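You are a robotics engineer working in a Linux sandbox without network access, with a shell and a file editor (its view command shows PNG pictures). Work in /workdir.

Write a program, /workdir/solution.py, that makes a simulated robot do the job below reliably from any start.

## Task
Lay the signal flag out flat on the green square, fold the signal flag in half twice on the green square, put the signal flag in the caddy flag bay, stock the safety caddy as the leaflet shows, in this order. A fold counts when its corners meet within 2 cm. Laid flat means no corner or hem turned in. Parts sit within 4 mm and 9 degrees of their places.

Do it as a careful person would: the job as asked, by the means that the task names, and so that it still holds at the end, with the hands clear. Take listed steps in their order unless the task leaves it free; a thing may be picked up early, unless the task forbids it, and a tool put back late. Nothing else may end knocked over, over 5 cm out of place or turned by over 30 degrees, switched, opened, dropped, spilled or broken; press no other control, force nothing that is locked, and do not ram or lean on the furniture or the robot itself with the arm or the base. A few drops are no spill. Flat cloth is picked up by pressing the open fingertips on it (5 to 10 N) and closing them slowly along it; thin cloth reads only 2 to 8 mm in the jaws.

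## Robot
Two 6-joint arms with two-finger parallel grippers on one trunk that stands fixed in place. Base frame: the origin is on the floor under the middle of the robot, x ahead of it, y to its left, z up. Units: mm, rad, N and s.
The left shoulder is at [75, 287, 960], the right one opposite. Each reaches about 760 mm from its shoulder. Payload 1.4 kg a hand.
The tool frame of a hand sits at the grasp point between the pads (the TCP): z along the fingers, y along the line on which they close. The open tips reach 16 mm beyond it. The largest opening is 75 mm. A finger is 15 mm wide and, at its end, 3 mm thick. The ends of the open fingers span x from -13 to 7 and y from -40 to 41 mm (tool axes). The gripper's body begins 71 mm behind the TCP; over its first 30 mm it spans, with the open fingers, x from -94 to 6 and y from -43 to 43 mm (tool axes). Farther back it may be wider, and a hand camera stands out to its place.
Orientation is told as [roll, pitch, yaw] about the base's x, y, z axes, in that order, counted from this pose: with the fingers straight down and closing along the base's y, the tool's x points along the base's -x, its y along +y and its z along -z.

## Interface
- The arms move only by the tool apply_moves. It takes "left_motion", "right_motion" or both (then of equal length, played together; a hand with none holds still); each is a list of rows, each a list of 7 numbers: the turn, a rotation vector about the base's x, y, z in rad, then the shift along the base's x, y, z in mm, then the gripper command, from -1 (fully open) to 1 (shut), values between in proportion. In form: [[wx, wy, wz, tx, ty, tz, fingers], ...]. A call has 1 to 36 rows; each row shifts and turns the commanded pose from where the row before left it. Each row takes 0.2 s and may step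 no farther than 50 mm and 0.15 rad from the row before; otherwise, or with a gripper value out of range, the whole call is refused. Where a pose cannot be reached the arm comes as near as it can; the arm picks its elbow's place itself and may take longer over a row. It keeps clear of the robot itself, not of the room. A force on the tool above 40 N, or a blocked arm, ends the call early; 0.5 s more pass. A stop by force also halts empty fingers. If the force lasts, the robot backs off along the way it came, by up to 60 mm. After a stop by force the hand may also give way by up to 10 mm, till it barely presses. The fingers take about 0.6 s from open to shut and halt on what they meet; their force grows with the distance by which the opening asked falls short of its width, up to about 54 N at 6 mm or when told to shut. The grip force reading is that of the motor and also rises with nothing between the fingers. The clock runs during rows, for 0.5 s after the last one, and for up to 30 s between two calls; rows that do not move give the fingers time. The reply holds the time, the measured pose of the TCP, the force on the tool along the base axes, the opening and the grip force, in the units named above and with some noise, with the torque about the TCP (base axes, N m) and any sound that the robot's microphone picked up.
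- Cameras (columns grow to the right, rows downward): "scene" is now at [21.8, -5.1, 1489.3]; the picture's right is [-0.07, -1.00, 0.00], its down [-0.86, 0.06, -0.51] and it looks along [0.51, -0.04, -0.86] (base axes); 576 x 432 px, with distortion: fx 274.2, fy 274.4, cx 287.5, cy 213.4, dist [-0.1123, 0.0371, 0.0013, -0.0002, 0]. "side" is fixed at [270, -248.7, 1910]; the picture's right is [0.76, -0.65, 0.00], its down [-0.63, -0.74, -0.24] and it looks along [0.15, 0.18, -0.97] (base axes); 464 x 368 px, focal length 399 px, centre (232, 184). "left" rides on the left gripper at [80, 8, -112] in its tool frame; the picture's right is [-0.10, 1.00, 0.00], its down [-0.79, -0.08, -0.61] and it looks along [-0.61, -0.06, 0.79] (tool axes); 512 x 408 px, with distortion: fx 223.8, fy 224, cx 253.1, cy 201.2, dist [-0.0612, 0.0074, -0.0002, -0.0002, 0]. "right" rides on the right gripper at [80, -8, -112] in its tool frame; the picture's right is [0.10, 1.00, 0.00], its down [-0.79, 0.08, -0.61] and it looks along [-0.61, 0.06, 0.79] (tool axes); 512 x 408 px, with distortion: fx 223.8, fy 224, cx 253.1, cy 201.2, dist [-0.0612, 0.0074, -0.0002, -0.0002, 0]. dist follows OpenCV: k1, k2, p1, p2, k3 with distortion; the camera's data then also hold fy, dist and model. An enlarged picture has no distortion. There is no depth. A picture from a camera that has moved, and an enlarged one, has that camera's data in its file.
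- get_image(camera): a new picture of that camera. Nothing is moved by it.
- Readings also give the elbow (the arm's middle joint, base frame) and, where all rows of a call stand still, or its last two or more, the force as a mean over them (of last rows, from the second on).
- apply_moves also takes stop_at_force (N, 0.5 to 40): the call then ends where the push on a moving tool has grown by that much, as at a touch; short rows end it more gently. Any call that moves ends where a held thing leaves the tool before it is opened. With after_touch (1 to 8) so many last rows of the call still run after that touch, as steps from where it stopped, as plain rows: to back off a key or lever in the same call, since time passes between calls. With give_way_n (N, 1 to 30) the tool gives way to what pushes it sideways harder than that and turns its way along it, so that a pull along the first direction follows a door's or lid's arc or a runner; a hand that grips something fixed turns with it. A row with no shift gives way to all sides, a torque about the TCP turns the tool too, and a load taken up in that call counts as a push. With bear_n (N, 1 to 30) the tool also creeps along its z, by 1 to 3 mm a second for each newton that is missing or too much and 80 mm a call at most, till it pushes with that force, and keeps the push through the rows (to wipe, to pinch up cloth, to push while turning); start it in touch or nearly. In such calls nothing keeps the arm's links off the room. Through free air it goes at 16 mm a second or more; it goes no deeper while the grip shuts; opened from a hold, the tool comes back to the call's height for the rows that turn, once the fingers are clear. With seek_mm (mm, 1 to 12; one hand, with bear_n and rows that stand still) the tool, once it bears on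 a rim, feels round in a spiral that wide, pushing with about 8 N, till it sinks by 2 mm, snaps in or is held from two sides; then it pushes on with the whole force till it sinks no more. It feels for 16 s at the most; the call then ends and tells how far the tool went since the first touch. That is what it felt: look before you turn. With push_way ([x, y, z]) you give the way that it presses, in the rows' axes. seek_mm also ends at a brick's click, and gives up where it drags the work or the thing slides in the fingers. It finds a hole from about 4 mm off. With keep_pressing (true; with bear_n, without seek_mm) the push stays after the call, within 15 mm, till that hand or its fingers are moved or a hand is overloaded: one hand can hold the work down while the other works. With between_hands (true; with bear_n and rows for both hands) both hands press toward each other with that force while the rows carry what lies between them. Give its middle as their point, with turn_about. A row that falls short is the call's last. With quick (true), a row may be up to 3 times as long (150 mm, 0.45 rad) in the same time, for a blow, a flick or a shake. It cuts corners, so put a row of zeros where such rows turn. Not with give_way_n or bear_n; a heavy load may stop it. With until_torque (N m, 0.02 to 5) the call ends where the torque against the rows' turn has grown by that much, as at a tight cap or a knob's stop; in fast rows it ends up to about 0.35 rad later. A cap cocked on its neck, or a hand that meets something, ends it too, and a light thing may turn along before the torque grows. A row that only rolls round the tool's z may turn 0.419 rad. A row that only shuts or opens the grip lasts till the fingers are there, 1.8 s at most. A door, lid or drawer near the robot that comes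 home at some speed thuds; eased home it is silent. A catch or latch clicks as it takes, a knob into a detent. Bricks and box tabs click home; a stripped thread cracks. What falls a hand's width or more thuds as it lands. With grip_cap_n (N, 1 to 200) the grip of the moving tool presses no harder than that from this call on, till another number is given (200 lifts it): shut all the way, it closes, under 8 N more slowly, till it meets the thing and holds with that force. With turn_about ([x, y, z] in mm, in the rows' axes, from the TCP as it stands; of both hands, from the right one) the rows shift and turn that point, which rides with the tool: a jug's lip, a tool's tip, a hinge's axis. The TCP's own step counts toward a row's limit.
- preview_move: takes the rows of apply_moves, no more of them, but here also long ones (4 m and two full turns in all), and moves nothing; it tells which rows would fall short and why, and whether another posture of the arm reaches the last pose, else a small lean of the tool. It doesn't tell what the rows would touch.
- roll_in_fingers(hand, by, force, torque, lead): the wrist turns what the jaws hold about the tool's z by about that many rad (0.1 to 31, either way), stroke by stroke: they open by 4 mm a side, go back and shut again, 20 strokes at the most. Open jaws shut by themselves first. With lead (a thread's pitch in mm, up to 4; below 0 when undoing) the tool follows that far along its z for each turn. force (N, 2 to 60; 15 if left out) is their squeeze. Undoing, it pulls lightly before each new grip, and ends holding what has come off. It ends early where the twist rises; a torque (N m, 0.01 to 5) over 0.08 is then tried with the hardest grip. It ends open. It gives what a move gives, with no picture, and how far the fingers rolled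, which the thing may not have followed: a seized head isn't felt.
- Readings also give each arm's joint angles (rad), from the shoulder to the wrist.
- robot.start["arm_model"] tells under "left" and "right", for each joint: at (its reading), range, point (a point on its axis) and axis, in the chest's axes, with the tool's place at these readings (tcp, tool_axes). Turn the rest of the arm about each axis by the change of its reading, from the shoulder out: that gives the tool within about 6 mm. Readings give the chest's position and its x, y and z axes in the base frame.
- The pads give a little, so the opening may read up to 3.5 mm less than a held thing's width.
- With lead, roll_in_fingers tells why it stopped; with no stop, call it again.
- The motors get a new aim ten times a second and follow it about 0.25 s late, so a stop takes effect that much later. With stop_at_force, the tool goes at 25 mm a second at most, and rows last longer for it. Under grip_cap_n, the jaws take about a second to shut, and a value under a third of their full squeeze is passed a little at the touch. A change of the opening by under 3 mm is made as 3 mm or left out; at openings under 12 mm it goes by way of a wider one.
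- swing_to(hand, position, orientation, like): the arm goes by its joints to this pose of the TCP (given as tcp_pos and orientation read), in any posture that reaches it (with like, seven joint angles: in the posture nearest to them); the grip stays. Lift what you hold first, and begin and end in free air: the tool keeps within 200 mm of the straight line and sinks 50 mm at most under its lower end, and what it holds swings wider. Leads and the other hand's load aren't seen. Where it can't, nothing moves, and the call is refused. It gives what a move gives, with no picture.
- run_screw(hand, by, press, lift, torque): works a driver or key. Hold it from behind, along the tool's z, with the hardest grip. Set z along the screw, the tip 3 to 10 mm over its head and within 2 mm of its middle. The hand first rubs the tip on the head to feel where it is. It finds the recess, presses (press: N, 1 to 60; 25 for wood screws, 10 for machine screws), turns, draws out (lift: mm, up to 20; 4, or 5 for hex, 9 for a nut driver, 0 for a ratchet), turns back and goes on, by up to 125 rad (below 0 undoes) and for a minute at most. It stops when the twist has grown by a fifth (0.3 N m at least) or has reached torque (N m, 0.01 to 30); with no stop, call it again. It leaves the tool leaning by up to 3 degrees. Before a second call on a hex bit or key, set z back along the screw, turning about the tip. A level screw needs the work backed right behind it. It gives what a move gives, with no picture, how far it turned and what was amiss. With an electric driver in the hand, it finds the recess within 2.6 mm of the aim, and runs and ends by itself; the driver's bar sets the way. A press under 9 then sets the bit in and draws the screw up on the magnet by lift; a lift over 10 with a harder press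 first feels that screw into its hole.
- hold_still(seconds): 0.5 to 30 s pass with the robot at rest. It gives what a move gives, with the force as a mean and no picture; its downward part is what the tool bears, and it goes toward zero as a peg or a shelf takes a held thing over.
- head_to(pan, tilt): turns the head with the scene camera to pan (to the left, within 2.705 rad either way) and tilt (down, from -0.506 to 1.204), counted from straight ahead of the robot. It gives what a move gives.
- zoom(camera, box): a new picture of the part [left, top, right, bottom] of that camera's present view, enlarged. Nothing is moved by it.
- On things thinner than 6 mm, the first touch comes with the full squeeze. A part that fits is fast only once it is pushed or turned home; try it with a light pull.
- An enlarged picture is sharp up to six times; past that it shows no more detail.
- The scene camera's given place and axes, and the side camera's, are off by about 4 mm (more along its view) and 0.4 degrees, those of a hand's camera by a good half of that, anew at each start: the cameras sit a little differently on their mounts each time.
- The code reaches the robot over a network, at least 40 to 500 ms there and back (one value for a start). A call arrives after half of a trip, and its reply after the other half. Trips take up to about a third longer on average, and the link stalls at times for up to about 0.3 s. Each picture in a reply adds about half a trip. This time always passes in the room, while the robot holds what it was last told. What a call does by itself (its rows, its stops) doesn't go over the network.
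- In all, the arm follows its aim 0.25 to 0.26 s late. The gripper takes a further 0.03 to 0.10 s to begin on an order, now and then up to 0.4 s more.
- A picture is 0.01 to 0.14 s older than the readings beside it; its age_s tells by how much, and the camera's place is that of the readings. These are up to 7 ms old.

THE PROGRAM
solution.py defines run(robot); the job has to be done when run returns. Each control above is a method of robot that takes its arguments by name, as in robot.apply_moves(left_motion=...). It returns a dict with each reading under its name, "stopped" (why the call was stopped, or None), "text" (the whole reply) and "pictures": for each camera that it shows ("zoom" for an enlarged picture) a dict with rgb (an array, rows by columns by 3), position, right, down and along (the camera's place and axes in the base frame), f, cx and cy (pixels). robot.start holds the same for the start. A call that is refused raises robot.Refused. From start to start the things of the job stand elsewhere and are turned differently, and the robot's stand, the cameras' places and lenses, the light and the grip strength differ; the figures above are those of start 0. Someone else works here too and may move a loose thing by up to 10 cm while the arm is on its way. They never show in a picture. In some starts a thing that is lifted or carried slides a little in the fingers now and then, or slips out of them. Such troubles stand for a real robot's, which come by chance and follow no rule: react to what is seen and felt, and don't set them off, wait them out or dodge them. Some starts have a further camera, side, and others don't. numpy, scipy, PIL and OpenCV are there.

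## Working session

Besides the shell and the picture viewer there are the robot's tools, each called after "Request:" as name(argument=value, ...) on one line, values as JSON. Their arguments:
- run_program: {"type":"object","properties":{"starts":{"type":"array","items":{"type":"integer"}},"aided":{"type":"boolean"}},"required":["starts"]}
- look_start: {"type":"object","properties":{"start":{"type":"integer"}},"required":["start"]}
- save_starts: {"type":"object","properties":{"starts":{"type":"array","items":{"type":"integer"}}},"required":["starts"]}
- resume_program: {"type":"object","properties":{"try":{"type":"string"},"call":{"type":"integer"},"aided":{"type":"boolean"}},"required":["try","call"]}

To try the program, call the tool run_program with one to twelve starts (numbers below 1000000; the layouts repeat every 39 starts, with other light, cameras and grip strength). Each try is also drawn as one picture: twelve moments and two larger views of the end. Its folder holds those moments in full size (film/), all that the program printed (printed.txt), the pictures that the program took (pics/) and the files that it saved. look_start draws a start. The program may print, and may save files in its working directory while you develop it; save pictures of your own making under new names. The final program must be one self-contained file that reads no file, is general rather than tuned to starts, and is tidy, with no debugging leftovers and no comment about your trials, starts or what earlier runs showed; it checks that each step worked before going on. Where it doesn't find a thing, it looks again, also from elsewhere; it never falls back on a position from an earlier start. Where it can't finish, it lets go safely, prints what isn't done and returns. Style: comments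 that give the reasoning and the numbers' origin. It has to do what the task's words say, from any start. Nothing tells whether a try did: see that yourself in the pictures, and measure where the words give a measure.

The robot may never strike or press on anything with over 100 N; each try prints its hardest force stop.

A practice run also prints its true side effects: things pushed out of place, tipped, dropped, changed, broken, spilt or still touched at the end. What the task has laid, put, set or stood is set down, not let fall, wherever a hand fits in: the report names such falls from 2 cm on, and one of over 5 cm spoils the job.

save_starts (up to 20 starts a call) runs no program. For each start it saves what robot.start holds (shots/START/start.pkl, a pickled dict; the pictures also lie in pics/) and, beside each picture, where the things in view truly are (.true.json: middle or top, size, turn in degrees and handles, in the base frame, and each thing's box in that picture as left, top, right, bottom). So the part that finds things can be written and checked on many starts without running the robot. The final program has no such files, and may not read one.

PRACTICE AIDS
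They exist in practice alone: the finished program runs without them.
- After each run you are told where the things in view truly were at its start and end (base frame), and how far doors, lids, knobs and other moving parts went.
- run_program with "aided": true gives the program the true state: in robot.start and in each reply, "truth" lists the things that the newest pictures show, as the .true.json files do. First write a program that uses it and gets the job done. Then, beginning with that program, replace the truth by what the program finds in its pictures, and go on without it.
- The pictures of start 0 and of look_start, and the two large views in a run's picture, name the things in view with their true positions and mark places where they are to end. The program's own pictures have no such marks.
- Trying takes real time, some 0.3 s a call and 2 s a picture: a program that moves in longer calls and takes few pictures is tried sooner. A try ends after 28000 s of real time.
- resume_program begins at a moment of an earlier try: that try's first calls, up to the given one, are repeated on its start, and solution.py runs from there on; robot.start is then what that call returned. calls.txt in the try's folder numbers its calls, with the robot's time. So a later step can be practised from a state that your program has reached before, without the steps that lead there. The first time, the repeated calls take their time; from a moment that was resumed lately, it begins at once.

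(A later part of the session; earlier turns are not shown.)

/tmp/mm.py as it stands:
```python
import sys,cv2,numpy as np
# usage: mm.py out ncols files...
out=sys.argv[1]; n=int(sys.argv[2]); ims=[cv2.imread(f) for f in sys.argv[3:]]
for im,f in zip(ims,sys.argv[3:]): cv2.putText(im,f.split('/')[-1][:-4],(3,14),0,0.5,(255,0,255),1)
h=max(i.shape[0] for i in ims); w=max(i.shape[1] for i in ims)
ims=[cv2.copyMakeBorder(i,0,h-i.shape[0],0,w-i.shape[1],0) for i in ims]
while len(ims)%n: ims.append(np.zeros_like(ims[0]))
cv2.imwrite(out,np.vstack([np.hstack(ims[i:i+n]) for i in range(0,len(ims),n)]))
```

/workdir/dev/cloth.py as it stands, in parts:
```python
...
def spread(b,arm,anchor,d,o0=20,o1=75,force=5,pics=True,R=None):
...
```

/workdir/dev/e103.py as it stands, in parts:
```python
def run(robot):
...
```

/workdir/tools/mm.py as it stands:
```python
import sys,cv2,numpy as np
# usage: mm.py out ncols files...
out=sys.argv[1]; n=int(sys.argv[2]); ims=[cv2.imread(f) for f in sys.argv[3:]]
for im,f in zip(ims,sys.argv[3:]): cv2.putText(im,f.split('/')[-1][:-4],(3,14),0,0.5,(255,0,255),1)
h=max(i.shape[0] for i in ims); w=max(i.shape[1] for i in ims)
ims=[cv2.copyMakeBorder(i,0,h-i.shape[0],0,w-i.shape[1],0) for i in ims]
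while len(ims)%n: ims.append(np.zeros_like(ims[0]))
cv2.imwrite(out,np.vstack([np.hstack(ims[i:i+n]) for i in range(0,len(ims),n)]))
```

```bash
cd /workdir; for s in 0 8 9 ; do echo "== $s"; grep -v -e ' sight ' -e 'MARK $' -e ' down ' -e glided runs/116_start$s/log.txt | cut -c1-170; done
```

```text
== 0
  76 #57 start 0
  76 #57 MARK ready
  81 #61 SPREAD [493. 147.   6.] reach [322, 288, 264, 242, 230]  err [ 1.9 -1.2  0.1] | 318,321,0 329,26,0 543,242,1 621,355,0 top 29 open 0.74
  81 #61 tow [-83.09 121.46] [396.53 258.63] [548.48 358.51] [530.12 212.49 -41.55] 0.0
 158 #72 SPREAD [521. 207. -35.] reach [316, 282, 258, 234, 222]  err [ 2.9 -0.8  0.1] | 503,452,0 316,224,0 620,243,1 753,275,0 top 27 open 0.74
 158 #72 tow [-121.52   31.32] [439.67 302.57] [587.83 439.76] [557.52 317.99 -89.53] 0.0
 246 #83 SPREAD [544. 299. -77.] reach [308, 276, 252, 232, 216]  err [ 2.7 -0.6 -0.1] | 693,491,0 407,449,0 643,256,1 762,194,0 top 29 open 0.73
 246 #83 tow [-92.42   8.14] [531.67 390.96] [564.73 430.47] [557.35 337.99 -89.53] 0.0
 296 #93 SPREAD [550. 318. -84.] reach [308, 274, 252, 232, 216]  err [ 2.4 -0.9  0. ] | 720,492,0 433,483,0 644,263,1 755,189,0 top 29 open 0.73
 348 #102    stroke 30 13 700,470,0 420,479,0 570,213,1 711,165,0 top 32 open 0.77 Bw 279 Cw 138
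 399 #111    stroke 70 11 663,335,1 431,494,0 438,195,5 548,111,0 top 34 open 0.70 Bw 279 Cw 136
 444 #120    stroke 40 10 600,257,0 442,481,0 363,190,5 457,98,0 top 34 open 0.65 Bw 266 Cw 132
 450 #123 SPREAD [ 357.  320. -119.] reach [196, 232, 232, 234, 232]  err [-29.5  15.5  13. ] | 600,257,0 442,481,0 363,190,5 457,98,0 top 34 open 0.65
 450 #123 tow [ 19.87 115.68] [448.97 247.08] [613.53 278.58] [497.68 297.49 -89.53] 0.0
 534 #134 SPREAD [470. 293. -92.] reach [192, 240, 234, 236, 234]  err [-28.1  -1.6  12. ] | 711,358,0 456,477,0 533,186,7 655,138,0 top 33 open 0.66
 564 #143    stroke 30 13 711,357,0 459,476,0 527,183,6 655,138,0 top 33 open 0.66 Bw 273 Cw 135
 596 #152    stroke 70 11 710,357,0 461,475,0 523,181,4 655,138,0 top 33 open 0.66 Bw 270 Cw 138
 622 #161    stroke 40 10 710,357,0 463,475,0 522,180,7 655,139,0 top 33 open 0.66 Bw 268 Cw 139
 628 #164 SPREAD [471. 294. -92.] reach [192, 242, 240, 242, 238]  err [-26.8  -0.9  11.8] | 710,357,0 463,475,0 522,180,7 655,139,0 top 33 open 0.66
 667 #173    stroke -50 2 692,369,0 439,462,0 519,234,1 646,149,0 top 34 open 0.68 Bw 266 Cw 141
 706 #182    stroke 20 2 680,359,0 457,449,1 477,240,1 623,142,0 top 38 open 0.68 Bw 238 Cw 166
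 745 #191    stroke 90 2 673,339,0 458,452,0 392,203,25 595,127,0 top 34 open 0.70 Bw 240 Cw 216
 757 #194 SPREAD [428. 302. -98.] reach [188, 262, 266, 260, 250]  err [-27.6   2.5  11.9] | 673,339,0 458,452,0 393,203,25 595,127,0 top 34 open 0.70
 757 #194 tow [21.96 90.72] [514.47 266.66] [588.59 276.29] [497.68 297.49 -89.53] 0.0
 820 #204 SPREAD [471. 294. -90.] reach [192, 262, 264, 258, 250]  err [-27.4  -1.6  11.6] | 708,368,0 473,451,0 454,194,25 661,145,0 top 33 open 0.70
 852 #213    stroke -50 2 703,371,0 461,454,0 451,194,25 659,149,0 top 33 open 0.71 Bw 253 Cw 213
 896 #222    stroke 20 2 669,364,0 453,407,1 397,224,24 618,142,0 top 33 open 0.72 Bw 220 Cw 233
 939 #231    stroke 90 2 660,342,0 452,414,1 373,224,26 589,127,0 top 33 open 0.71 Bw 220 Cw 235
 947 #234 SPREAD [416. 296. -96.] reach [180, 266, 280, 276, 238]  err [-28.3   1.5  12.1] | 660,342,0 452,414,1 373,224,26 589,127,0 top 33 open 0.71
 947 #234 tow [14.27 85.1 ] [498.62 272.65] [582.9  283.93] [497.68 297.49 -89.53] 0.0
1002 #244 SPREAD [454. 294. -91.] reach [184, 268, 280, 272, 244]  err [-27.3  -2.   11.9] | 692,367,0 473,418,1 420,221,27 642,143,0 top 33 open 0.72
1002 #244 tow [ 4.15 84.  ] [537.74 289.17] [581.71 294.03] [497.68 297.49 -89.53] 0.0
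1045 #254 SPREAD [472. 296. -90.] reach [184, 268, 278, 272, 244]  err [-26.1  -2.3  11.4] | 707,373,0 487,420,1 439,221,27 662,148,0 top 33 open 0.72
1085 #263    stroke -50 2 698,379,0 464,425,1 435,220,26 661,154,0 top 33 open 0.72 Bw 238 Cw 233
1127 #272    stroke 20 2 650,366,0 427,410,1 381,219,26 604,142,0 top 33 open 0.72 Bw 227 Cw 233
1165 #281    stroke 90 2 649,362,0 427,411,1 328,223,30 597,138,0 top 34 open 0.72 Bw 227 Cw 280
1175 #284 SPREAD [410. 291. -91.] reach [184, 270, 282, 284, 246]  err [-27.2  -2.   11.8] | 649,362,0 427,411,1 328,223,30 597,138,0 top 34 open 0.72
1175 #284 tow [ 3.95 80.4 ] [490.63 285.49] [578.11 294.21] [497.68 297.49 -89.53] 0.0
1236 #294 SPREAD [464. 297. -91.] reach [190, 274, 282, 286, 262]  err [-21.5   2.3   8.4] | 693,375,0 468,414,1 380,220,29 654,149,0 top 34 open 0.73
1240 #298 SPREAD [463. 299. -92.] reach [186, 276, 282, 286, 262]  err [-22.4   4.7   8.2] | 693,375,0 468,414,1 380,220,29 654,149,0 top 34 open 0.73
1245 #302 SPREAD [465. 293. -91.] reach [184, 272, 282, 286, 258]  err [-20.4  -1.3   9.1] | 693,375,0 468,414,1 380,220,29 654,149,0 top 34 open 0.73
1274 #311    stroke -50 2 691,377,0 460,414,1 380,219,30 654,151,0 top 33 open 0.73 Bw 234 Cw 280
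1320 #320    stroke 20 2 643,370,0 422,393,1 339,226,28 601,144,0 top 33 open 0.72 Bw 221 Cw 272
1356 #329    stroke 90 2 641,362,0 419,406,1 316,228,28 590,137,0 top 34 open 0.73 Bw 226 Cw 287
1366 #334 SPREAD [403. 291. -92.] reach [184, 272, 286, 288, 242]  err [-26.4  -0.5  11.3] | 641,362,0 419,406,1 316,228,28 590,137,0 top 34 open 0.73
1366 #334 tow [ 4.34 79.39] [482.66 284.76] [577.11 293.81] [497.68 297.49 -89.53] 0.0
1425 #344 SPREAD [448. 294. -90.] reach [182, 272, 286, 288, 250]  err [-25.1  -1.6  10.7] | 681,375,0 454,410,1 362,225,27 640,148,0 top 34 open 0.72
1425 #344 tow [ 0.61 78.58] [526.49 293.63] [576.27 297.53] [497.68 297.49 -89.53] 0.0
1476 #354 SPREAD [475. 294. -88.] reach [184, 272, 286, 288, 246]  err [-25.2  -1.6  10.6] | 706,381,0 480,411,1 392,225,27 672,153,0 top 34 open 0.72
1518 #363    stroke -50 2 706,381,0 484,382,1 392,224,27 672,153,0 top 34 open 0.72 Bw 219 Cw 286
1564 #372    stroke 20 2 656,368,0 434,375,1 341,223,28 615,142,0 top 33 open 0.72 Bw 219 Cw 283
1604 #381    stroke 90 2 654,360,0 433,379,1 330,225,27 604,135,0 top 34 open 0.72 Bw 220 Cw 286
1614 #384 SPREAD [417. 288. -91.] reach [178, 276, 286, 288, 246]  err [-26.3  -1.1  11.2] | 654,360,0 433,379,1 330,225,27 604,135,0 top 34 open 0.72
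1614 #384 tow [ 1.98 78.53] [495.34 284.21] [576.23 296.16] [497.68 297.49 -89.53] 0.0
1667 #394 SPREAD [469. 294. -88.] reach [188, 276, 286, 288, 244]  err [-23.9  -0.7  10.1] | 698,382,0 479,386,1 387,226,27 665,153,0 top 33 open 0.72
1671 #398 SPREAD [472. 300. -91.] reach [208, 280, 284, 288, 256]  err [-20.9   5.1   7.6] | 698,382,0 479,386,1 387,226,27 665,153,0 top 33 open 0.72
1695 #407    stroke -50 2 697,382,0 473,389,1 385,227,27 665,156,0 top 34 open 0.72 Bw 222 Cw 286
1731 #416    stroke 20 2 644,378,0 422,383,1 331,226,26 608,152,0 top 34 open 0.72 Bw 220 Cw 284
1768 #425    stroke 90 2 639,372,0 420,384,1 308,230,27 598,145,0 top 33 open 0.72 Bw 217 Cw 300
1775 #430 SPREAD [408. 294. -91.] reach [206, 278, 288, 290, 250]  err [-23.5   1.5   9.5] | 639,372,0 420,384,1 308,230,27 598,145,0 top 33 open 0.72
1779 #434 SPREAD [404. 294. -90.] reach [198, 276, 286, 288, 242]  err [-27.1   1.4  10.8] | 639,372,0 420,384,1 308,230,27 598,145,0 top 33 open 0.72
1779 #434 MARK strip
1779 #434 tow [3.87 3.5 ] [407.51 290.08] [268.75 288.93] [265.22 292.77 -89.53] 29.31
1846 #447 SPREAD [265. 295. -89.] reach [50, 250, 224, 226, 222]  err [-26.1   0.3  10.4] | 498,375,0 220,430,-124 253,228,-115 461,151,0 top 34 open 0.52
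1846 #447 MARK edge
1902 #454 STOPPED out of reach
1906 #455 STOPPED out of reach
1908 #456    slid 414,414,-740 188,385,-681 233,243,-712 339,380,-705 top -652 open 0.26 Bw 66 Cw -81
1910 #457 STOPPED out of reach
1911 #458 STOPPED out of reach
1912 #459    slid 414,414,-740 189,385,-681 233,243,-712 339,380,-706 top -652 open 0.26 Bw 65 Cw -81
1914 #461 STOPPED out of reach
1922 #468 FAILED the flag was not found
== 8
  82 #57 start 8
  82 #57 MARK ready
  86 #61 SPREAD [448. 218.  12.] reach [322, 288, 264, 242, 228]  err [0.2 1.4 0.1] | 259,372,0 299,80,0 493,316,1 557,435,0 top 28 open 0.74
  86 #61 tow [-123.79   75.78] [310.97 266.81] [575.11 491.79] [499.7  367.78 -89.84] 0.0
 240 #74 SPREAD [493. 367. -83.] reach [304, 274, 252, 234, 220]  err [1.6 1.7 0. ] | 661,541,0 377,529,0 588,310,1 700,238,0 top 27 open 0.73
 269 #83    stroke 30 13 661,541,0 378,529,0 584,305,1 700,238,0 top 28 open 0.73 Bw 282 Cw 106
 294 #92    stroke 70 11 661,541,0 387,530,0 572,288,1 700,238,0 top 33 open 0.74 Bw 273 Cw 120
 314 #101    stroke 40 10 661,541,0 387,530,0 572,288,1 700,238,0 top 33 open 0.74 Bw 273 Cw 120
 319 #104 SPREAD [493. 367. -83.] reach [302, 280, 264, 246, 228]  err [1.7 1.5 0.1] | 661,541,0 387,530,0 572,288,1 700,238,0 top 33 open 0.74
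 341 #113    stroke 30 13 661,541,0 387,530,0 572,288,1 700,238,0 top 33 open 0.74 Bw 273 Cw 120
 361 #122    stroke 70 11 661,541,0 388,530,0 572,287,1 700,238,0 top 33 open 0.74 Bw 272 Cw 120
 379 #131    stroke 40 10 661,541,0 388,530,0 572,287,1 700,238,0 top 33 open 0.74 Bw 272 Cw 120
 384 #134 SPREAD [493. 367. -83.] reach [302, 280, 264, 248, 228]  err [1.7 1.5 0.1] | 661,541,0 388,530,0 572,287,1 700,238,0 top 33 open 0.74
 414 #143    stroke -50 2 658,541,0 367,522,1 569,297,1 700,239,0 top 35 open 0.75 Bw 290 Cw 122
 445 #152    stroke 20 2 653,536,0 367,527,0 549,287,1 684,232,0 top 33 open 0.75 Bw 285 Cw 128
 477 #161    stroke 90 2 655,521,0 400,534,0 489,244,3 660,215,0 top 25 open 0.76 Bw 254 Cw 170
 482 #164 SPREAD [469. 367. -89.] reach [302, 288, 274, 270, 264]  err [ 2.3  2.  -0.1] | 655,521,0 400,534,0 489,244,3 660,215,0 top 25 open 0.76
 509 #173    stroke -50 2 654,521,0 396,535,0 491,247,2 660,216,0 top 25 open 0.76 Bw 257 Cw 168
 541 #182    stroke 20 2 649,517,0 396,535,0 470,242,1 647,212,0 top 23 open 0.77 Bw 253 Cw 177
 581 #191    stroke 90 2 649,500,0 420,524,1 387,229,2 620,197,0 top 18 open 0.79 Bw 230 Cw 235
 586 #194 SPREAD [447. 368. -95.] reach [296, 294, 288, 292, 286]  err [2.5 1.2 0.1] | 649,500,0 420,524,1 387,229,2 620,197,0 top 18 open 0.79
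 616 #203    stroke -50 2 648,500,0 407,528,0 390,232,1 621,197,0 top 19 open 0.80 Bw 242 Cw 233
 651 #212    stroke 20 2 597,493,0 382,505,1 344,256,1 554,191,0 top 26 open 0.79 Bw 214 Cw 217
 685 #221    stroke 90 2 596,489,0 381,508,1 330,262,14 549,188,0 top 24 open 0.79 Bw 215 Cw 228
 690 #224 SPREAD [387. 371. -99.] reach [294, 298, 294, 294, 280]  err [ 2.7  2.6 -0.3] | 596,489,0 381,508,1 331,262,14 549,188,0 top 24 open 0.79
 691 #224 tow [21.77 71.68] [454.24 337.63] [541.44 346.13] [469.7  367.69 -89.84] 0.0
 738 #234 SPREAD [459. 364. -89.] reach [294, 294, 288, 286, 276]  err [1.6 0.9 0. ] | 646,517,0 428,504,1 423,250,15 649,212,0 top 23 open 0.79
 774 #243    stroke -50 2 590,533,0 352,481,1 390,279,14 610,229,0 top 29 open 0.79 Bw 240 Cw 216
 811 #252    stroke 20 2 590,532,0 352,483,1 385,275,8 607,228,0 top 33 open 0.79 Bw 240 Cw 219
 844 #261    stroke 90 2 591,524,0 355,487,1 313,275,10 594,219,0 top 28 open 0.79 Bw 236 Cw 280
 853 #264 SPREAD [405. 372. -90.] reach [298, 302, 302, 296, 274]  err [ 2.8  2.6 -0.2] | 591,524,0 355,487,1 313,275,10 594,219,0 top 28 open 0.79
 853 #264 tow [ 2.12 67.39] [472.07 370.65] [537.1  365.77] [469.7  367.69 -89.84] 0.0
 894 #274 SPREAD [461. 371. -89.] reach [298, 300, 300, 292, 272]  err [ 2.6  1.7 -0. ] | 648,523,0 412,487,1 371,274,10 651,218,0 top 28 open 0.80
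 921 #283    stroke -50 2 648,523,0 406,487,1 372,275,11 651,218,0 top 30 open 0.81 Bw 242 Cw 278
 952 #292    stroke 20 2 646,522,0 406,486,1 366,277,12 647,217,0 top 25 open 0.81 Bw 239 Cw 280
 983 #301    stroke 90 2 639,500,0 401,480,1 318,276,4 613,196,0 top 26 open 0.81 Bw 235 Cw 301
 989 #304 SPREAD [439. 367. -95.] reach [296, 302, 310, 302, 292]  err [ 2.9  2.2 -0.3] | 639,500,0 401,480,1 318,276,4 613,196,0 top 26 open 0.81
1020 #313    stroke -50 2 639,500,0 396,482,1 319,276,5 613,196,0 top 27 open 0.82 Bw 240 Cw 300
1058 #322    stroke 20 2 603,492,0 363,473,1 274,284,0 563,190,0 top 24 open 0.82 Bw 235 Cw 299
1087 #331    stroke 90 2 593,477,0 353,471,1 254,287,0 536,178,0 top 24 open 0.82 Bw 234 Cw 297
1093 #334 SPREAD [ 381.  366. -101.] reach [296, 306, 326, 316, 292]  err [ 3.6  2.7 -0.4] | 593,477,0 353,471,1 254,287,0 536,178,0 top 24 open 0.82
1093 #334 MARK strip
1093 #334 tow [-43.96 -15.98] [373.85 412.09] [300.78 409.58] [316.89 365.67 -89.84] 14.08
1133 #344 SPREAD [323. 358. -91.] reach [304, 326, 312, 314, 296]  err [ 3.1  2.9 -0.4] | 511,507,0 168,473,-54 224,257,-18 510,202,0 top 16 open 0.82
1133 #344 MARK edge
1166 #352    slid 443,507,0 195,477,-139 231,261,-87 439,202,0 top 17 open 0.62 Bw 247 Cw 208
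1213 #356    slid 653,511,0 361,477,57 352,261,0 654,206,0 top 57 open 0.82 Bw 291 Cw 301
1224 #360 SPREAD [469. 360. -90.] reach [314, 308, 322, 306, 286]  err [2.4 1.7 0.1] | 657,511,0 364,477,57 357,261,0 658,206,0 top 57 open 0.83
1224 #360 MARK dropped
1242 #369    stroke 30 13 657,511,0 364,477,57 357,261,0 658,206,0 top 57 open 0.83 Bw 292 Cw 300
1263 #378    stroke 70 11 657,511,0 364,477,57 357,261,0 658,206,0 top 57 open 0.83 Bw 292 Cw 300
1281 #387    stroke 40 10 657,511,0 364,477,57 359,262,0 658,206,0 top 57 open 0.83 Bw 292 Cw 298
1284 #390 SPREAD [469. 360. -90.] reach [314, 308, 320, 308, 286]  err [2.4 1.7 0.1] | 657,511,0 364,477,57 359,262,0 658,206,0 top 57 open 0.83
1302 #399    stroke 30 13 657,511,0 364,477,57 359,262,0 658,206,0 top 57 open 0.83 Bw 292 Cw 298
1322 #408    stroke 70 11 657,511,0 364,477,57 359,262,0 658,206,0 top 57 open 0.83 Bw 292 Cw 298
1342 #417    stroke 40 10 657,511,0 366,477,57 360,262,0 658,206,0 top 57 open 0.83 Bw 290 Cw 297
1347 #420 SPREAD [469. 360. -90.] reach [314, 308, 320, 308, 286]  err [2.4 1.7 0.1] | 657,511,0 366,477,57 360,262,0 658,206,0 top 57 open 0.83
1347 #420 MARK strip
1347 #420 tow [ -0.25 -14.  ] [455.3  360.07] [296.91 359.62] [310.91 359.41 -89.84] 8.46
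1401 #431 SPREAD [314. 359. -90.] reach [288, 316, 296, 302, 292]  err [ 2.6  2.6 -0.2] | 500,511,0 188,472,-81 228,258,-27 503,206,0 top 16 open 0.77
1401 #431 MARK edge
1443 #439    slid 412,513,0 207,474,-175 235,260,-113 416,208,0 top 16 open 0.52 Bw 205 Cw 180
1507 #444    slid 654,513,0 362,480,57 354,264,0 655,208,0 top 57 open 0.84 Bw 291 Cw 300
1517 #448 SPREAD [473. 363. -90.] reach [316, 308, 324, 306, 288]  err [ 2.6  1.9 -0.1] | 660,514,0 363,480,59 360,264,0 661,209,0 top 59 open 0.83
1517 #448 MARK dropped
1534 #457    stroke 30 13 660,514,0 363,480,58 360,264,0 661,209,0 top 58 open 0.83 Bw 296 Cw 300
1552 #466    stroke 70 11 660,514,0 363,480,58 360,264,0 661,209,0 top 58 open 0.83 Bw 296 Cw 300
1575 #475    stroke 40 10 660,514,0 359,481,59 363,265,0 661,209,0 top 59 open 0.83 Bw 300 Cw 297
1580 #478 SPREAD [473. 363. -90.] reach [316, 308, 322, 308, 288]  err [ 2.6  1.9 -0.1] | 660,514,0 359,481,59 363,265,0 661,209,0 top 59 open 0.83
1600 #487    stroke 30 13 660,514,0 359,481,59 363,265,0 661,209,0 top 59 open 0.83 Bw 300 Cw 297
1615 #496    stroke 70 11 660,514,0 359,481,59 363,265,0 661,209,0 top 59 open 0.83 Bw 300 Cw 297
1633 #505    stroke 40 10 660,514,0 360,481,59 363,265,0 661,209,0 top 59 open 0.83 Bw 299 Cw 297
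1637 #508 SPREAD [473. 363. -90.] reach [316, 308, 322, 308, 288]  err [ 2.6  1.9 -0.1] | 660,514,0 360,481,59 363,265,0 661,209,0 top 59 open 0.83
1637 #508 MARK strip
1637 #508 tow [ -0.57 -14.  ] [458.53 363.65] [298.89 363.16] [312.9  362.63 -89.84] 8.04
1685 #519 SPREAD [314. 362. -90.] reach [288, 316, 296, 304, 292]  err [ 2.4  2.4 -0.2] | 501,514,0 186,475,-79 226,261,-24 504,209,0 top 16 open 0.78
1685 #519 MARK edge
1725 #527    slid 397,516,0 201,469,-189 229,264,-126 404,211,0 top 16 open 0.51 Bw 196 Cw 173
1778 #532    slid 656,516,0 345,482,60 356,266,0 657,211,0 top 60 open 0.84 Bw 310 Cw 300
1788 #536 SPREAD [471. 365. -90.] reach [318, 308, 324, 306, 286]  err [ 3.   2.2 -0.1] | 658,516,0 346,482,60 359,266,0 659,210,0 top 60 open 0.84
1788 #536 MARK dropped
1801 #545    stroke 30 13 658,516,0 348,482,60 359,266,0 659,210,0 top 60 open 0.83 Bw 309 Cw 299
1819 #554    stroke 70 11 658,516,0 348,482,60 359,266,0 659,210,0 top 60 open 0.83 Bw 309 Cw 299
1837 #563    stroke 40 10 658,516,0 348,482,60 359,266,0 659,211,0 top 60 open 0.83 Bw 309 Cw 299
1842 #566 SPREAD [471. 365. -90.] reach [318, 308, 324, 306, 286]  err [ 3.   1.7 -0.1] | 658,516,0 348,482,60 359,266,0 659,211,0 top 60 open 0.83
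1857 #575    stroke 30 13 658,516,0 348,482,60 359,266,0 659,211,0 top 60 open 0.83 Bw 309 Cw 299
1873 #584    stroke 70 11 658,516,0 348,482,60 359,266,0 659,211,0 top 60 open 0.83 Bw 309 Cw 299
1891 #593    stroke 40 10 658,516,0 349,482,60 360,266,0 659,211,0 top 60 open 0.84 Bw 308 Cw 298
1895 #596 SPREAD [471. 365. -90.] reach [318, 308, 324, 306, 286]  err [ 3.   1.7 -0.1] | 658,516,0 349,482,60 360,266,0 659,211,0 top 60 open 0.84
1895 #596 MARK strip
1895 #596 tow [ -0.6  -14.16] [456.72 365.44] [296.73 364.94] [310.89 364.38 -89.84] 11.95
1943 #607 SPREAD [315. 365. -89.] reach [286, 316, 296, 306, 292]  err [ 2.5  1.6 -0. ] | 501,519,0 188,475,-80 225,263,-21 506,214,0 top 16 open 0.77
1943 #607 MARK edge
1980 #615    slid 394,518,0 208,477,-191 234,266,-129 399,213,0 top 16 open 0.48 Bw 186 Cw 164
2035 #620    slid 655,522,0 338,480,57 363,265,0 665,217,0 top 57 open 0.82 Bw 318 Cw 300
2044 #624 SPREAD [473. 367. -88.] reach [320, 308, 326, 306, 284]  err [ 3.1  2.4 -0. ] | 656,522,0 338,480,57 363,266,0 665,217,0 top 57 open 0.82
2044 #624 MARK dropped
2044 #624 FAILED the flag would not lie flat
== 9
  70 #57 start 9
  70 #57 MARK ready
  73 #61 SPREAD [498. 192.   2.] reach [322, 288, 264, 240, 228]  err [2.8 3.6 0.2] | 336,373,0 327,77,0 556,278,1 641,385,0 top 28 open 0.74
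  73 #61 tow [-118.64   46.85] [377.96 233.96] [577.11 489.39] [530.14 370.79 -90.06] 0.0
 215 #73 SPREAD [528. 378. -88.] reach [306, 276, 252, 232, 216]  err [ 3.   3.6 -0.1] | 708,536,0 420,545,0 616,312,1 722,231,0 top 29 open 0.73
 262 #82    stroke 90 3 711,513,0 451,557,0 550,268,1 682,209,0 top 26 open 0.75 Bw 263 Cw 137
 300 #91    stroke 20 3 691,505,0 438,558,0 508,264,5 650,203,0 top 30 open 0.76 Bw 257 Cw 148
 330 #100    stroke -50 3 690,505,0 429,558,1 510,267,2 650,204,0 top 26 open 0.77 Bw 265 Cw 147
 335 #103 SPREAD [484. 383. -98.] reach [304, 288, 272, 260, 248]  err [ 2.8  3.3 -0.2] | 690,505,0 429,558,1 510,267,2 650,204,0 top 26 open 0.77
 377 #112    stroke 90 3 678,457,0 465,541,1 385,260,3 572,171,0 top 35 open 0.78 Bw 228 Cw 206
 414 #121    stroke 20 3 666,455,0 456,542,0 369,262,3 555,171,0 top 34 open 0.78 Bw 227 Cw 206
 439 #130    stroke -50 3 665,456,0 453,544,0 369,261,3 555,172,0 top 33 open 0.78 Bw 229 Cw 205
 443 #133 SPREAD [ 435.  386. -111.] reach [296, 292, 286, 274, 264]  err [ 2.9  3.  -0.2] | 665,456,0 453,544,0 369,261,3 555,172,0 top 33 open 0.78
 443 #133 tow [116.34  22.97] [414.05 268.95] [492.99 234.49] [470.13 350.85 -90.06] 0.0
 485 #143 SPREAD [472. 350. -91.] reach [296, 288, 284, 272, 262]  err [ 2.4  3.7 -0.2] | 663,496,0 435,506,0 453,211,3 658,191,0 top 33 open 0.77
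 522 #152    stroke 90 3 649,460,0 431,487,1 389,259,31 602,159,0 top 34 open 0.79 Bw 219 Cw 225
 557 #161    stroke 20 3 648,460,0 427,487,1 393,260,27 601,159,0 top 31 open 0.79 Bw 222 Cw 221
 583 #170    stroke -50 3 644,464,0 399,499,0 392,257,28 601,162,0 top 31 open 0.80 Bw 247 Cw 220
 587 #173 SPREAD [436. 343. -98.] reach [304, 300, 296, 288, 266]  err [ 2.7  3.  -0.1] | 644,464,0 399,499,0 392,257,28 601,162,0 top 31 open 0.80
 626 #182    stroke 90 3 621,420,0 408,475,1 269,295,31 528,130,0 top 33 open 0.80 Bw 219 Cw 297
 650 #191    stroke 20 3 621,420,0 407,477,1 273,295,32 528,130,0 top 35 open 0.80 Bw 221 Cw 293
 671 #200    stroke -50 3 620,421,0 395,482,1 270,295,31 528,130,0 top 34 open 0.81 Bw 232 Cw 295
 675 #203 SPREAD [ 395.  336. -108.] reach [298, 300, 302, 298, 270]  err [ 3.1  3.3 -0.1] | 620,421,0 395,482,1 270,295,31 528,130,0 top 34 open 0.81
 675 #203 tow [47.8  75.62] [452.75 267.59] [545.69 282.98] [470.11 330.85 -90.06] 0.0
 725 #213 SPREAD [469. 328. -90.] reach [296, 298, 302, 296, 268]  err [ 3.3  3.9 -0.1] | 656,477,0 425,468,1 361,253,31 656,172,0 top 34 open 0.80
 761 #222    stroke 90 3 622,436,0 404,441,1 263,242,19 582,133,0 top 20 open 0.82 Bw 216 Cw 330
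 796 #231    stroke 20 3 606,431,0 387,433,1 243,246,19 559,130,0 top 21 open 0.82 Bw 216 Cw 330
 824 #240    stroke -50 3 605,431,0 380,434,1 243,246,19 559,130,0 top 22 open 0.83 Bw 222 Cw 329
 830 #243 SPREAD [397. 313. -99.] reach [294, 306, 312, 332, 268]  err [ 3.5  3.7 -0.1] | 605,431,0 380,434,1 243,246,19 559,130,0 top 22 open 0.83
 830 #243 tow [27.92 65.66] [457.49 275.13] [535.72 282.87] [470.09 310.85 -90.06] 0.0
 872 #253 SPREAD [466. 307. -89.] reach [292, 304, 310, 330, 266]  err [ 2.9  3.6 -0.2] | 652,459,0 429,425,1 325,218,19 656,154,0 top 22 open 0.83
 907 #262    stroke 90 3 602,398,0 378,402,1 232,218,19 549,98,0 top 20 open 0.82 Bw 221 Cw 333
 939 #271    stroke 20 3 602,398,0 376,404,1 233,218,19 549,98,0 top 22 open 0.82 Bw 223 Cw 332
 973 #280    stroke -50 3 595,402,0 366,408,1 230,215,19 549,100,0 top 24 open 0.83 Bw 227 Cw 332
 979 #283 SPREAD [387. 284. -99.] reach [296, 306, 312, 334, 272]  err [ 3.4  4.5 -0.3] | 595,402,0 366,408,1 230,215,19 549,100,0 top 24 open 0.83
 979 #283 tow [19.04 67.13] [450.15 254.77] [537.18 271.75] [470.07 290.85 -90.06] 0.0
1019 #293 SPREAD [468. 289. -90.] reach [294, 304, 310, 330, 268]  err [ 3.2  3.6 -0.1] | 656,439,0 429,409,1 324,198,19 656,133,0 top 24 open 0.83
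1052 #302    stroke 90 3 611,376,0 388,387,1 236,207,19 549,78,0 top 20 open 0.83 Bw 220 Cw 332
1085 #311    stroke 20 3 611,376,0 386,389,1 235,207,19 549,78,0 top 21 open 0.83 Bw 222 Cw 333
1121 #320    stroke -50 3 610,377,0 382,386,1 235,207,19 549,78,0 top 23 open 0.83 Bw 225 Cw 333
1126 #323 SPREAD [ 396.  269. -102.] reach [294, 308, 314, 334, 274]  err [ 3.4  3.6 -0.2] | 610,377,0 382,386,1 235,207,19 549,78,0 top 23 open 0.83
1126 #323 tow [33.18 68.33] [456.09 222.65] [538.35 237.61] [470.05 270.85 -90.06] 0.0
1164 #333 SPREAD [468. 268. -90.] reach [292, 306, 312, 330, 270]  err [ 3.   4.1 -0.2] | 656,416,0 431,381,1 322,176,19 655,111,0 top 23 open 0.83
1201 #342    stroke 90 3 609,353,0 383,363,1 231,190,17 545,55,0 top 22 open 0.83 Bw 223 Cw 335
1232 #351    stroke 20 3 609,353,0 388,334,1 231,190,18 545,55,0 top 25 open 0.83 Bw 212 Cw 335
1260 #360    stroke -50 3 609,353,0 385,346,1 231,190,18 545,55,0 top 25 open 0.83 Bw 217 Cw 335
1266 #363 SPREAD [ 394.  247. -102.] reach [288, 312, 312, 336, 272]  err [3.6 3.1 0.1] | 609,353,0 385,346,1 231,190,18 545,55,0 top 25 open 0.83
1266 #363 MARK strip
1266 #363 tow [-30.24 -15.25] [385.52 279.83] [287.  277.4] [302.22 247.15 -90.06] 4.98
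1314 #373 SPREAD [307. 249. -91.] reach [270, 302, 294, 284, 286]  err [ 3.4  3.7 -0.2] | 497,394,0 158,347,-72 220,163,-77 491,89,0 top 17 open 0.76
1314 #373 MARK edge
1354 #381    slid 414,389,0 204,381,-179 228,175,-168 395,85,0 top 17 open 0.50 Bw 209 Cw 172
1450 #386    slid 648,396,0 285,354,17 316,164,17 652,91,0 top 27 open 0.84 Bw 363 Cw 335
1465 #390 SPREAD [468. 248. -90.] reach [148, 354, 318, 334, 282]  err [ 6.1  8.  -0.8] | 650,396,0 287,353,17 319,163,17 655,91,0 top 26 open 0.84
1465 #390 MARK dropped
1508 #399    stroke 90 3 646,382,0 282,360,17 297,167,15 632,77,0 top 24 open 0.84 Bw 362 Cw 338
1547 #408    stroke 20 3 616,381,0 251,363,18 265,169,14 600,77,0 top 21 open 0.84 Bw 363 Cw 339
1577 #417    stroke -50 3 615,381,0 251,364,17 265,169,14 600,77,0 top 21 open 0.84 Bw 362 Cw 339
1583 #420 SPREAD [425. 248. -95.] reach [146, 362, 334, 338, 308]  err [ 8.2  9.7 -2. ] | 615,381,0 251,364,17 265,169,14 600,77,0 top 21 open 0.84
1583 #420 tow [24.17 57.45] [480.39 219.  ] [527.47 226.63] [470.04 250.85 -90.06] 0.0
1636 #430 SPREAD [465. 249. -89.] reach [148, 358, 326, 336, 292]  err [ 6.2  8.4 -1. ] | 643,401,0 282,349,17 314,158,14 656,96,0 top 24 open 0.85
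1672 #439    stroke 90 3 637,389,0 274,354,17 296,159,14 635,85,0 top 21 open 0.84 Bw 362 Cw 339
1698 #448    stroke 20 3 636,389,0 273,356,18 296,159,14 635,85,0 top 20 open 0.85 Bw 362 Cw 339
1726 #457    stroke -50 3 634,390,0 271,355,18 295,160,14 634,85,0 top 20 open 0.85 Bw 362 Cw 338
1732 #460 SPREAD [450. 246. -91.] reach [146, 358, 330, 338, 302]  err [ 7.   8.5 -1.1] | 634,390,0 271,355,18 295,160,14 634,85,0 top 20 open 0.85
1767 #469    stroke 90 3 635,390,0 271,355,17 295,159,15 634,85,0 top 20 open 0.85 Bw 363 Cw 339
1791 #478    stroke 20 3 634,390,0 271,356,17 294,159,14 633,85,0 top 21 open 0.85 Bw 362 Cw 339
1819 #487    stroke -50 3 634,390,0 271,356,18 294,159,14 633,85,0 top 21 open 0.85 Bw 362 Cw 339
1822 #490 SPREAD [450. 246. -91.] reach [146, 360, 330, 338, 302]  err [ 6.9  8.1 -1.1] | 634,390,0 271,356,18 294,159,14 633,85,0 top 21 open 0.85
1851 #499    stroke 90 3 633,386,0 269,358,18 289,160,15 627,81,0 top 20 open 0.84 Bw 363 Cw 339
1873 #508    stroke 20 3 633,386,0 269,358,18 289,160,15 627,81,0 top 20 open 0.84 Bw 363 Cw 339
1897 #516 STOPPED out of reach
1898 #517    stroke -50 3 633,386,0 269,358,18 289,160,15 627,81,0 top 20 open 0.84 Bw 363 Cw 339
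1902 #520 SPREAD [446. 245. -92.] reach [146, 358, 330, 338, 304]  err [ 6.5  7.9 -1.1] | 633,386,0 269,358,18 289,160,15 627,81,0 top 20 open 0.84
1929 #529    stroke 90 3 632,385,0 268,359,18 287,162,15 624,80,0 top 19 open 0.84 Bw 363 Cw 339
1953 #538    stroke 20 3 632,385,0 268,360,18 287,162,15 624,80,0 top 20 open 0.84 Bw 363 Cw 339
1976 #546 STOPPED out of reach
1977 #547    stroke -50 3 632,385,0 268,360,18 287,162,15 624,80,0 top 20 open 0.84 Bw 363 Cw 339
1981 #550 SPREAD [444. 245. -93.] reach [146, 358, 330, 338, 304]  err [ 6.9  7.9 -1.2] | 632,385,0 268,360,18 287,162,15 624,80,0 top 20 open 0.84
2009 #559    stroke 90 3 632,385,0 268,360,18 287,162,15 624,80,0 top 20 open 0.84 Bw 363 Cw 339
2034 #568    stroke 20 3 632,385,0 268,360,18 287,162,15 624,80,0 top 20 open 0.84 Bw 363 Cw 339
2059 #575 STOPPED out of reach
2060 #577    stroke -50 3 632,385,0 268,360,18 287,162,15 624,80,0 top 20 open 0.84 Bw 363 Cw 339
2065 #580 SPREAD [444. 245. -93.] reach [146, 358, 330, 338, 304]  err [ 7.   7.9 -1.2] | 632,385,0 268,360,18 287,162,15 624,80,0 top 20 open 0.84
2092 #589    stroke 90 3 631,380,0 266,361,18 281,164,15 616,75,0 top 20 open 0.84 Bw 363 Cw 338
2115 #598    stroke 20 3 631,380,0 266,362,18 281,164,15 616,75,0 top 20 open 0.84 Bw 363 Cw 338
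2139 #606 STOPPED out of reach
2140 #607    stroke -50 3 624,383,0 259,361,18 276,165,14 612,78,0 top 19 open 0.84 Bw 363 Cw 339
2146 #610 SPREAD [434. 245. -93.] reach [146, 358, 332, 338, 300]  err [ 6.9  7.6 -0.9] | 624,383,0 259,361,18 276,165,14 612,78,0 top 19 open 0.84
2169 #617 STOPPED out of reach
2170 #619    stroke 90 3 624,383,0 259,361,18 276,164,15 612,78,0 top 20 open 0.84 Bw 363 Cw 339
2194 #628    stroke 20 3 624,383,0 259,362,18 276,164,15 612,78,0 top 20 open 0.84 Bw 363 Cw 339
2216 #635 STOPPED out of reach
2217 #636 STOPPED out of reach
2218 #637    stroke -50 3 624,383,0 259,362,18 276,164,15 612,78,0 top 20 open 0.84 Bw 363 Cw 339
2223 #640 SPREAD [434. 246. -93.] reach [146, 358, 332, 338, 302]  err [ 6.9  7.8 -1. ] | 624,383,0 259,362,18 276,164,15 612,78,0 top 20 open 0.84
2223 #640 MARK strip
2223 #640 tow [ -3.35 -20.9 ] [413.56 250.19] [155.32 249.25] [176.22 245.88 -90.06] 269.56
2301 #647 STOPPED out of reach
2304 #649 STOPPED out of reach
2311 #656 FAILED the flag was not found
```

```bash
cd /workdir; ls runs/116_start8/*.png | head -60 | tr '\n' ' '; python3 - <<'E'
import glob,subprocess
fs=sorted(glob.glob('runs/116_start8/s*spread.png'))
print(len(fs))
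sel=[fs[i] for i in (0,1,4,5,9,10,11,12)]
subprocess.run(['python3','tools/mm.py','v/m.png','4']+sel)
import cv2
im=cv2.imread('v/m.png'); k=min(1,1700/im.shape[1]); cv2.imwrite('v/m.png',cv2.resize(im,None,fx=k,fy=k,interpolation=cv2.INTER_AREA))
E
```

```text
runs/116_start8/film.png runs/116_start8/s061_spread.png runs/116_start8/s074_spread.png runs/116_start8/s083_stroke.png runs/116_start8/s092_stroke.png runs/116_start8/s101_stroke.png runs/116_start8/s104_spread.png runs/116_start8/s113_stroke.png runs/116_start8/s122_stroke.png runs/116_start8/s131_stroke.png runs/116_start8/s134_spread.png runs/116_start8/s143_stroke.png runs/116_start8/s152_stroke.png runs/116_start8/s161_stroke.png runs/116_start8/s164_spread.png runs/116_start8/s173_stroke.png runs/116_start8/s182_stroke.png runs/116_start8/s191_stroke.png runs/116_start8/s194_spread.png runs/116_start8/s203_stroke.png runs/116_start8/s212_stroke.png runs/116_start8/s221_stroke.png runs/116_start8/s224_spread.png runs/116_start8/s234_spread.png runs/116_start8/s243_stroke.png runs/116_start8/s252_stroke.png runs/116_start8/s261_stroke.png runs/116_start8/s264_spread.png runs/116_start8/s274_spread.png runs/116_start8/s283_stroke.png runs/116_start8/s292_stroke.png runs/116_start8/s301_stroke.png runs/116_start8/s304_spread.png runs/116_start8/s313_stroke.png runs/116_start8/s322_stroke.png runs/116_start8/s331_stroke.png runs/116_start8/s334_spread.png runs/116_start8/s344_spread.png runs/116_start8/s352_slid.png runs/116_start8/s356_slid.png runs/116_start8/s360_spread.png runs/116_start8/s369_stroke.png runs/116_start8/s378_stroke.png runs/116_start8/s387_stroke.png runs/116_start8/s390_spread.png runs/116_start8/s399_stroke.png runs/116_start8/s408_stroke.png runs/116_start8/s417_stroke.png runs/116_start8/s420_spread.png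 runs/116_start8/s431_spread.png runs/116_start8/s439_slid.png runs/116_start8/s444_slid.png runs/116_start8/s448_spread.png runs/116_start8/s457_stroke.png runs/116_start8/s466_stroke.png runs/116_start8/s475_stroke.png runs/116_start8/s478_spread.png runs/116_start8/s487_stroke.png runs/116_start8/s496_stroke.png runs/116_start8/s505_stroke.png 26
```

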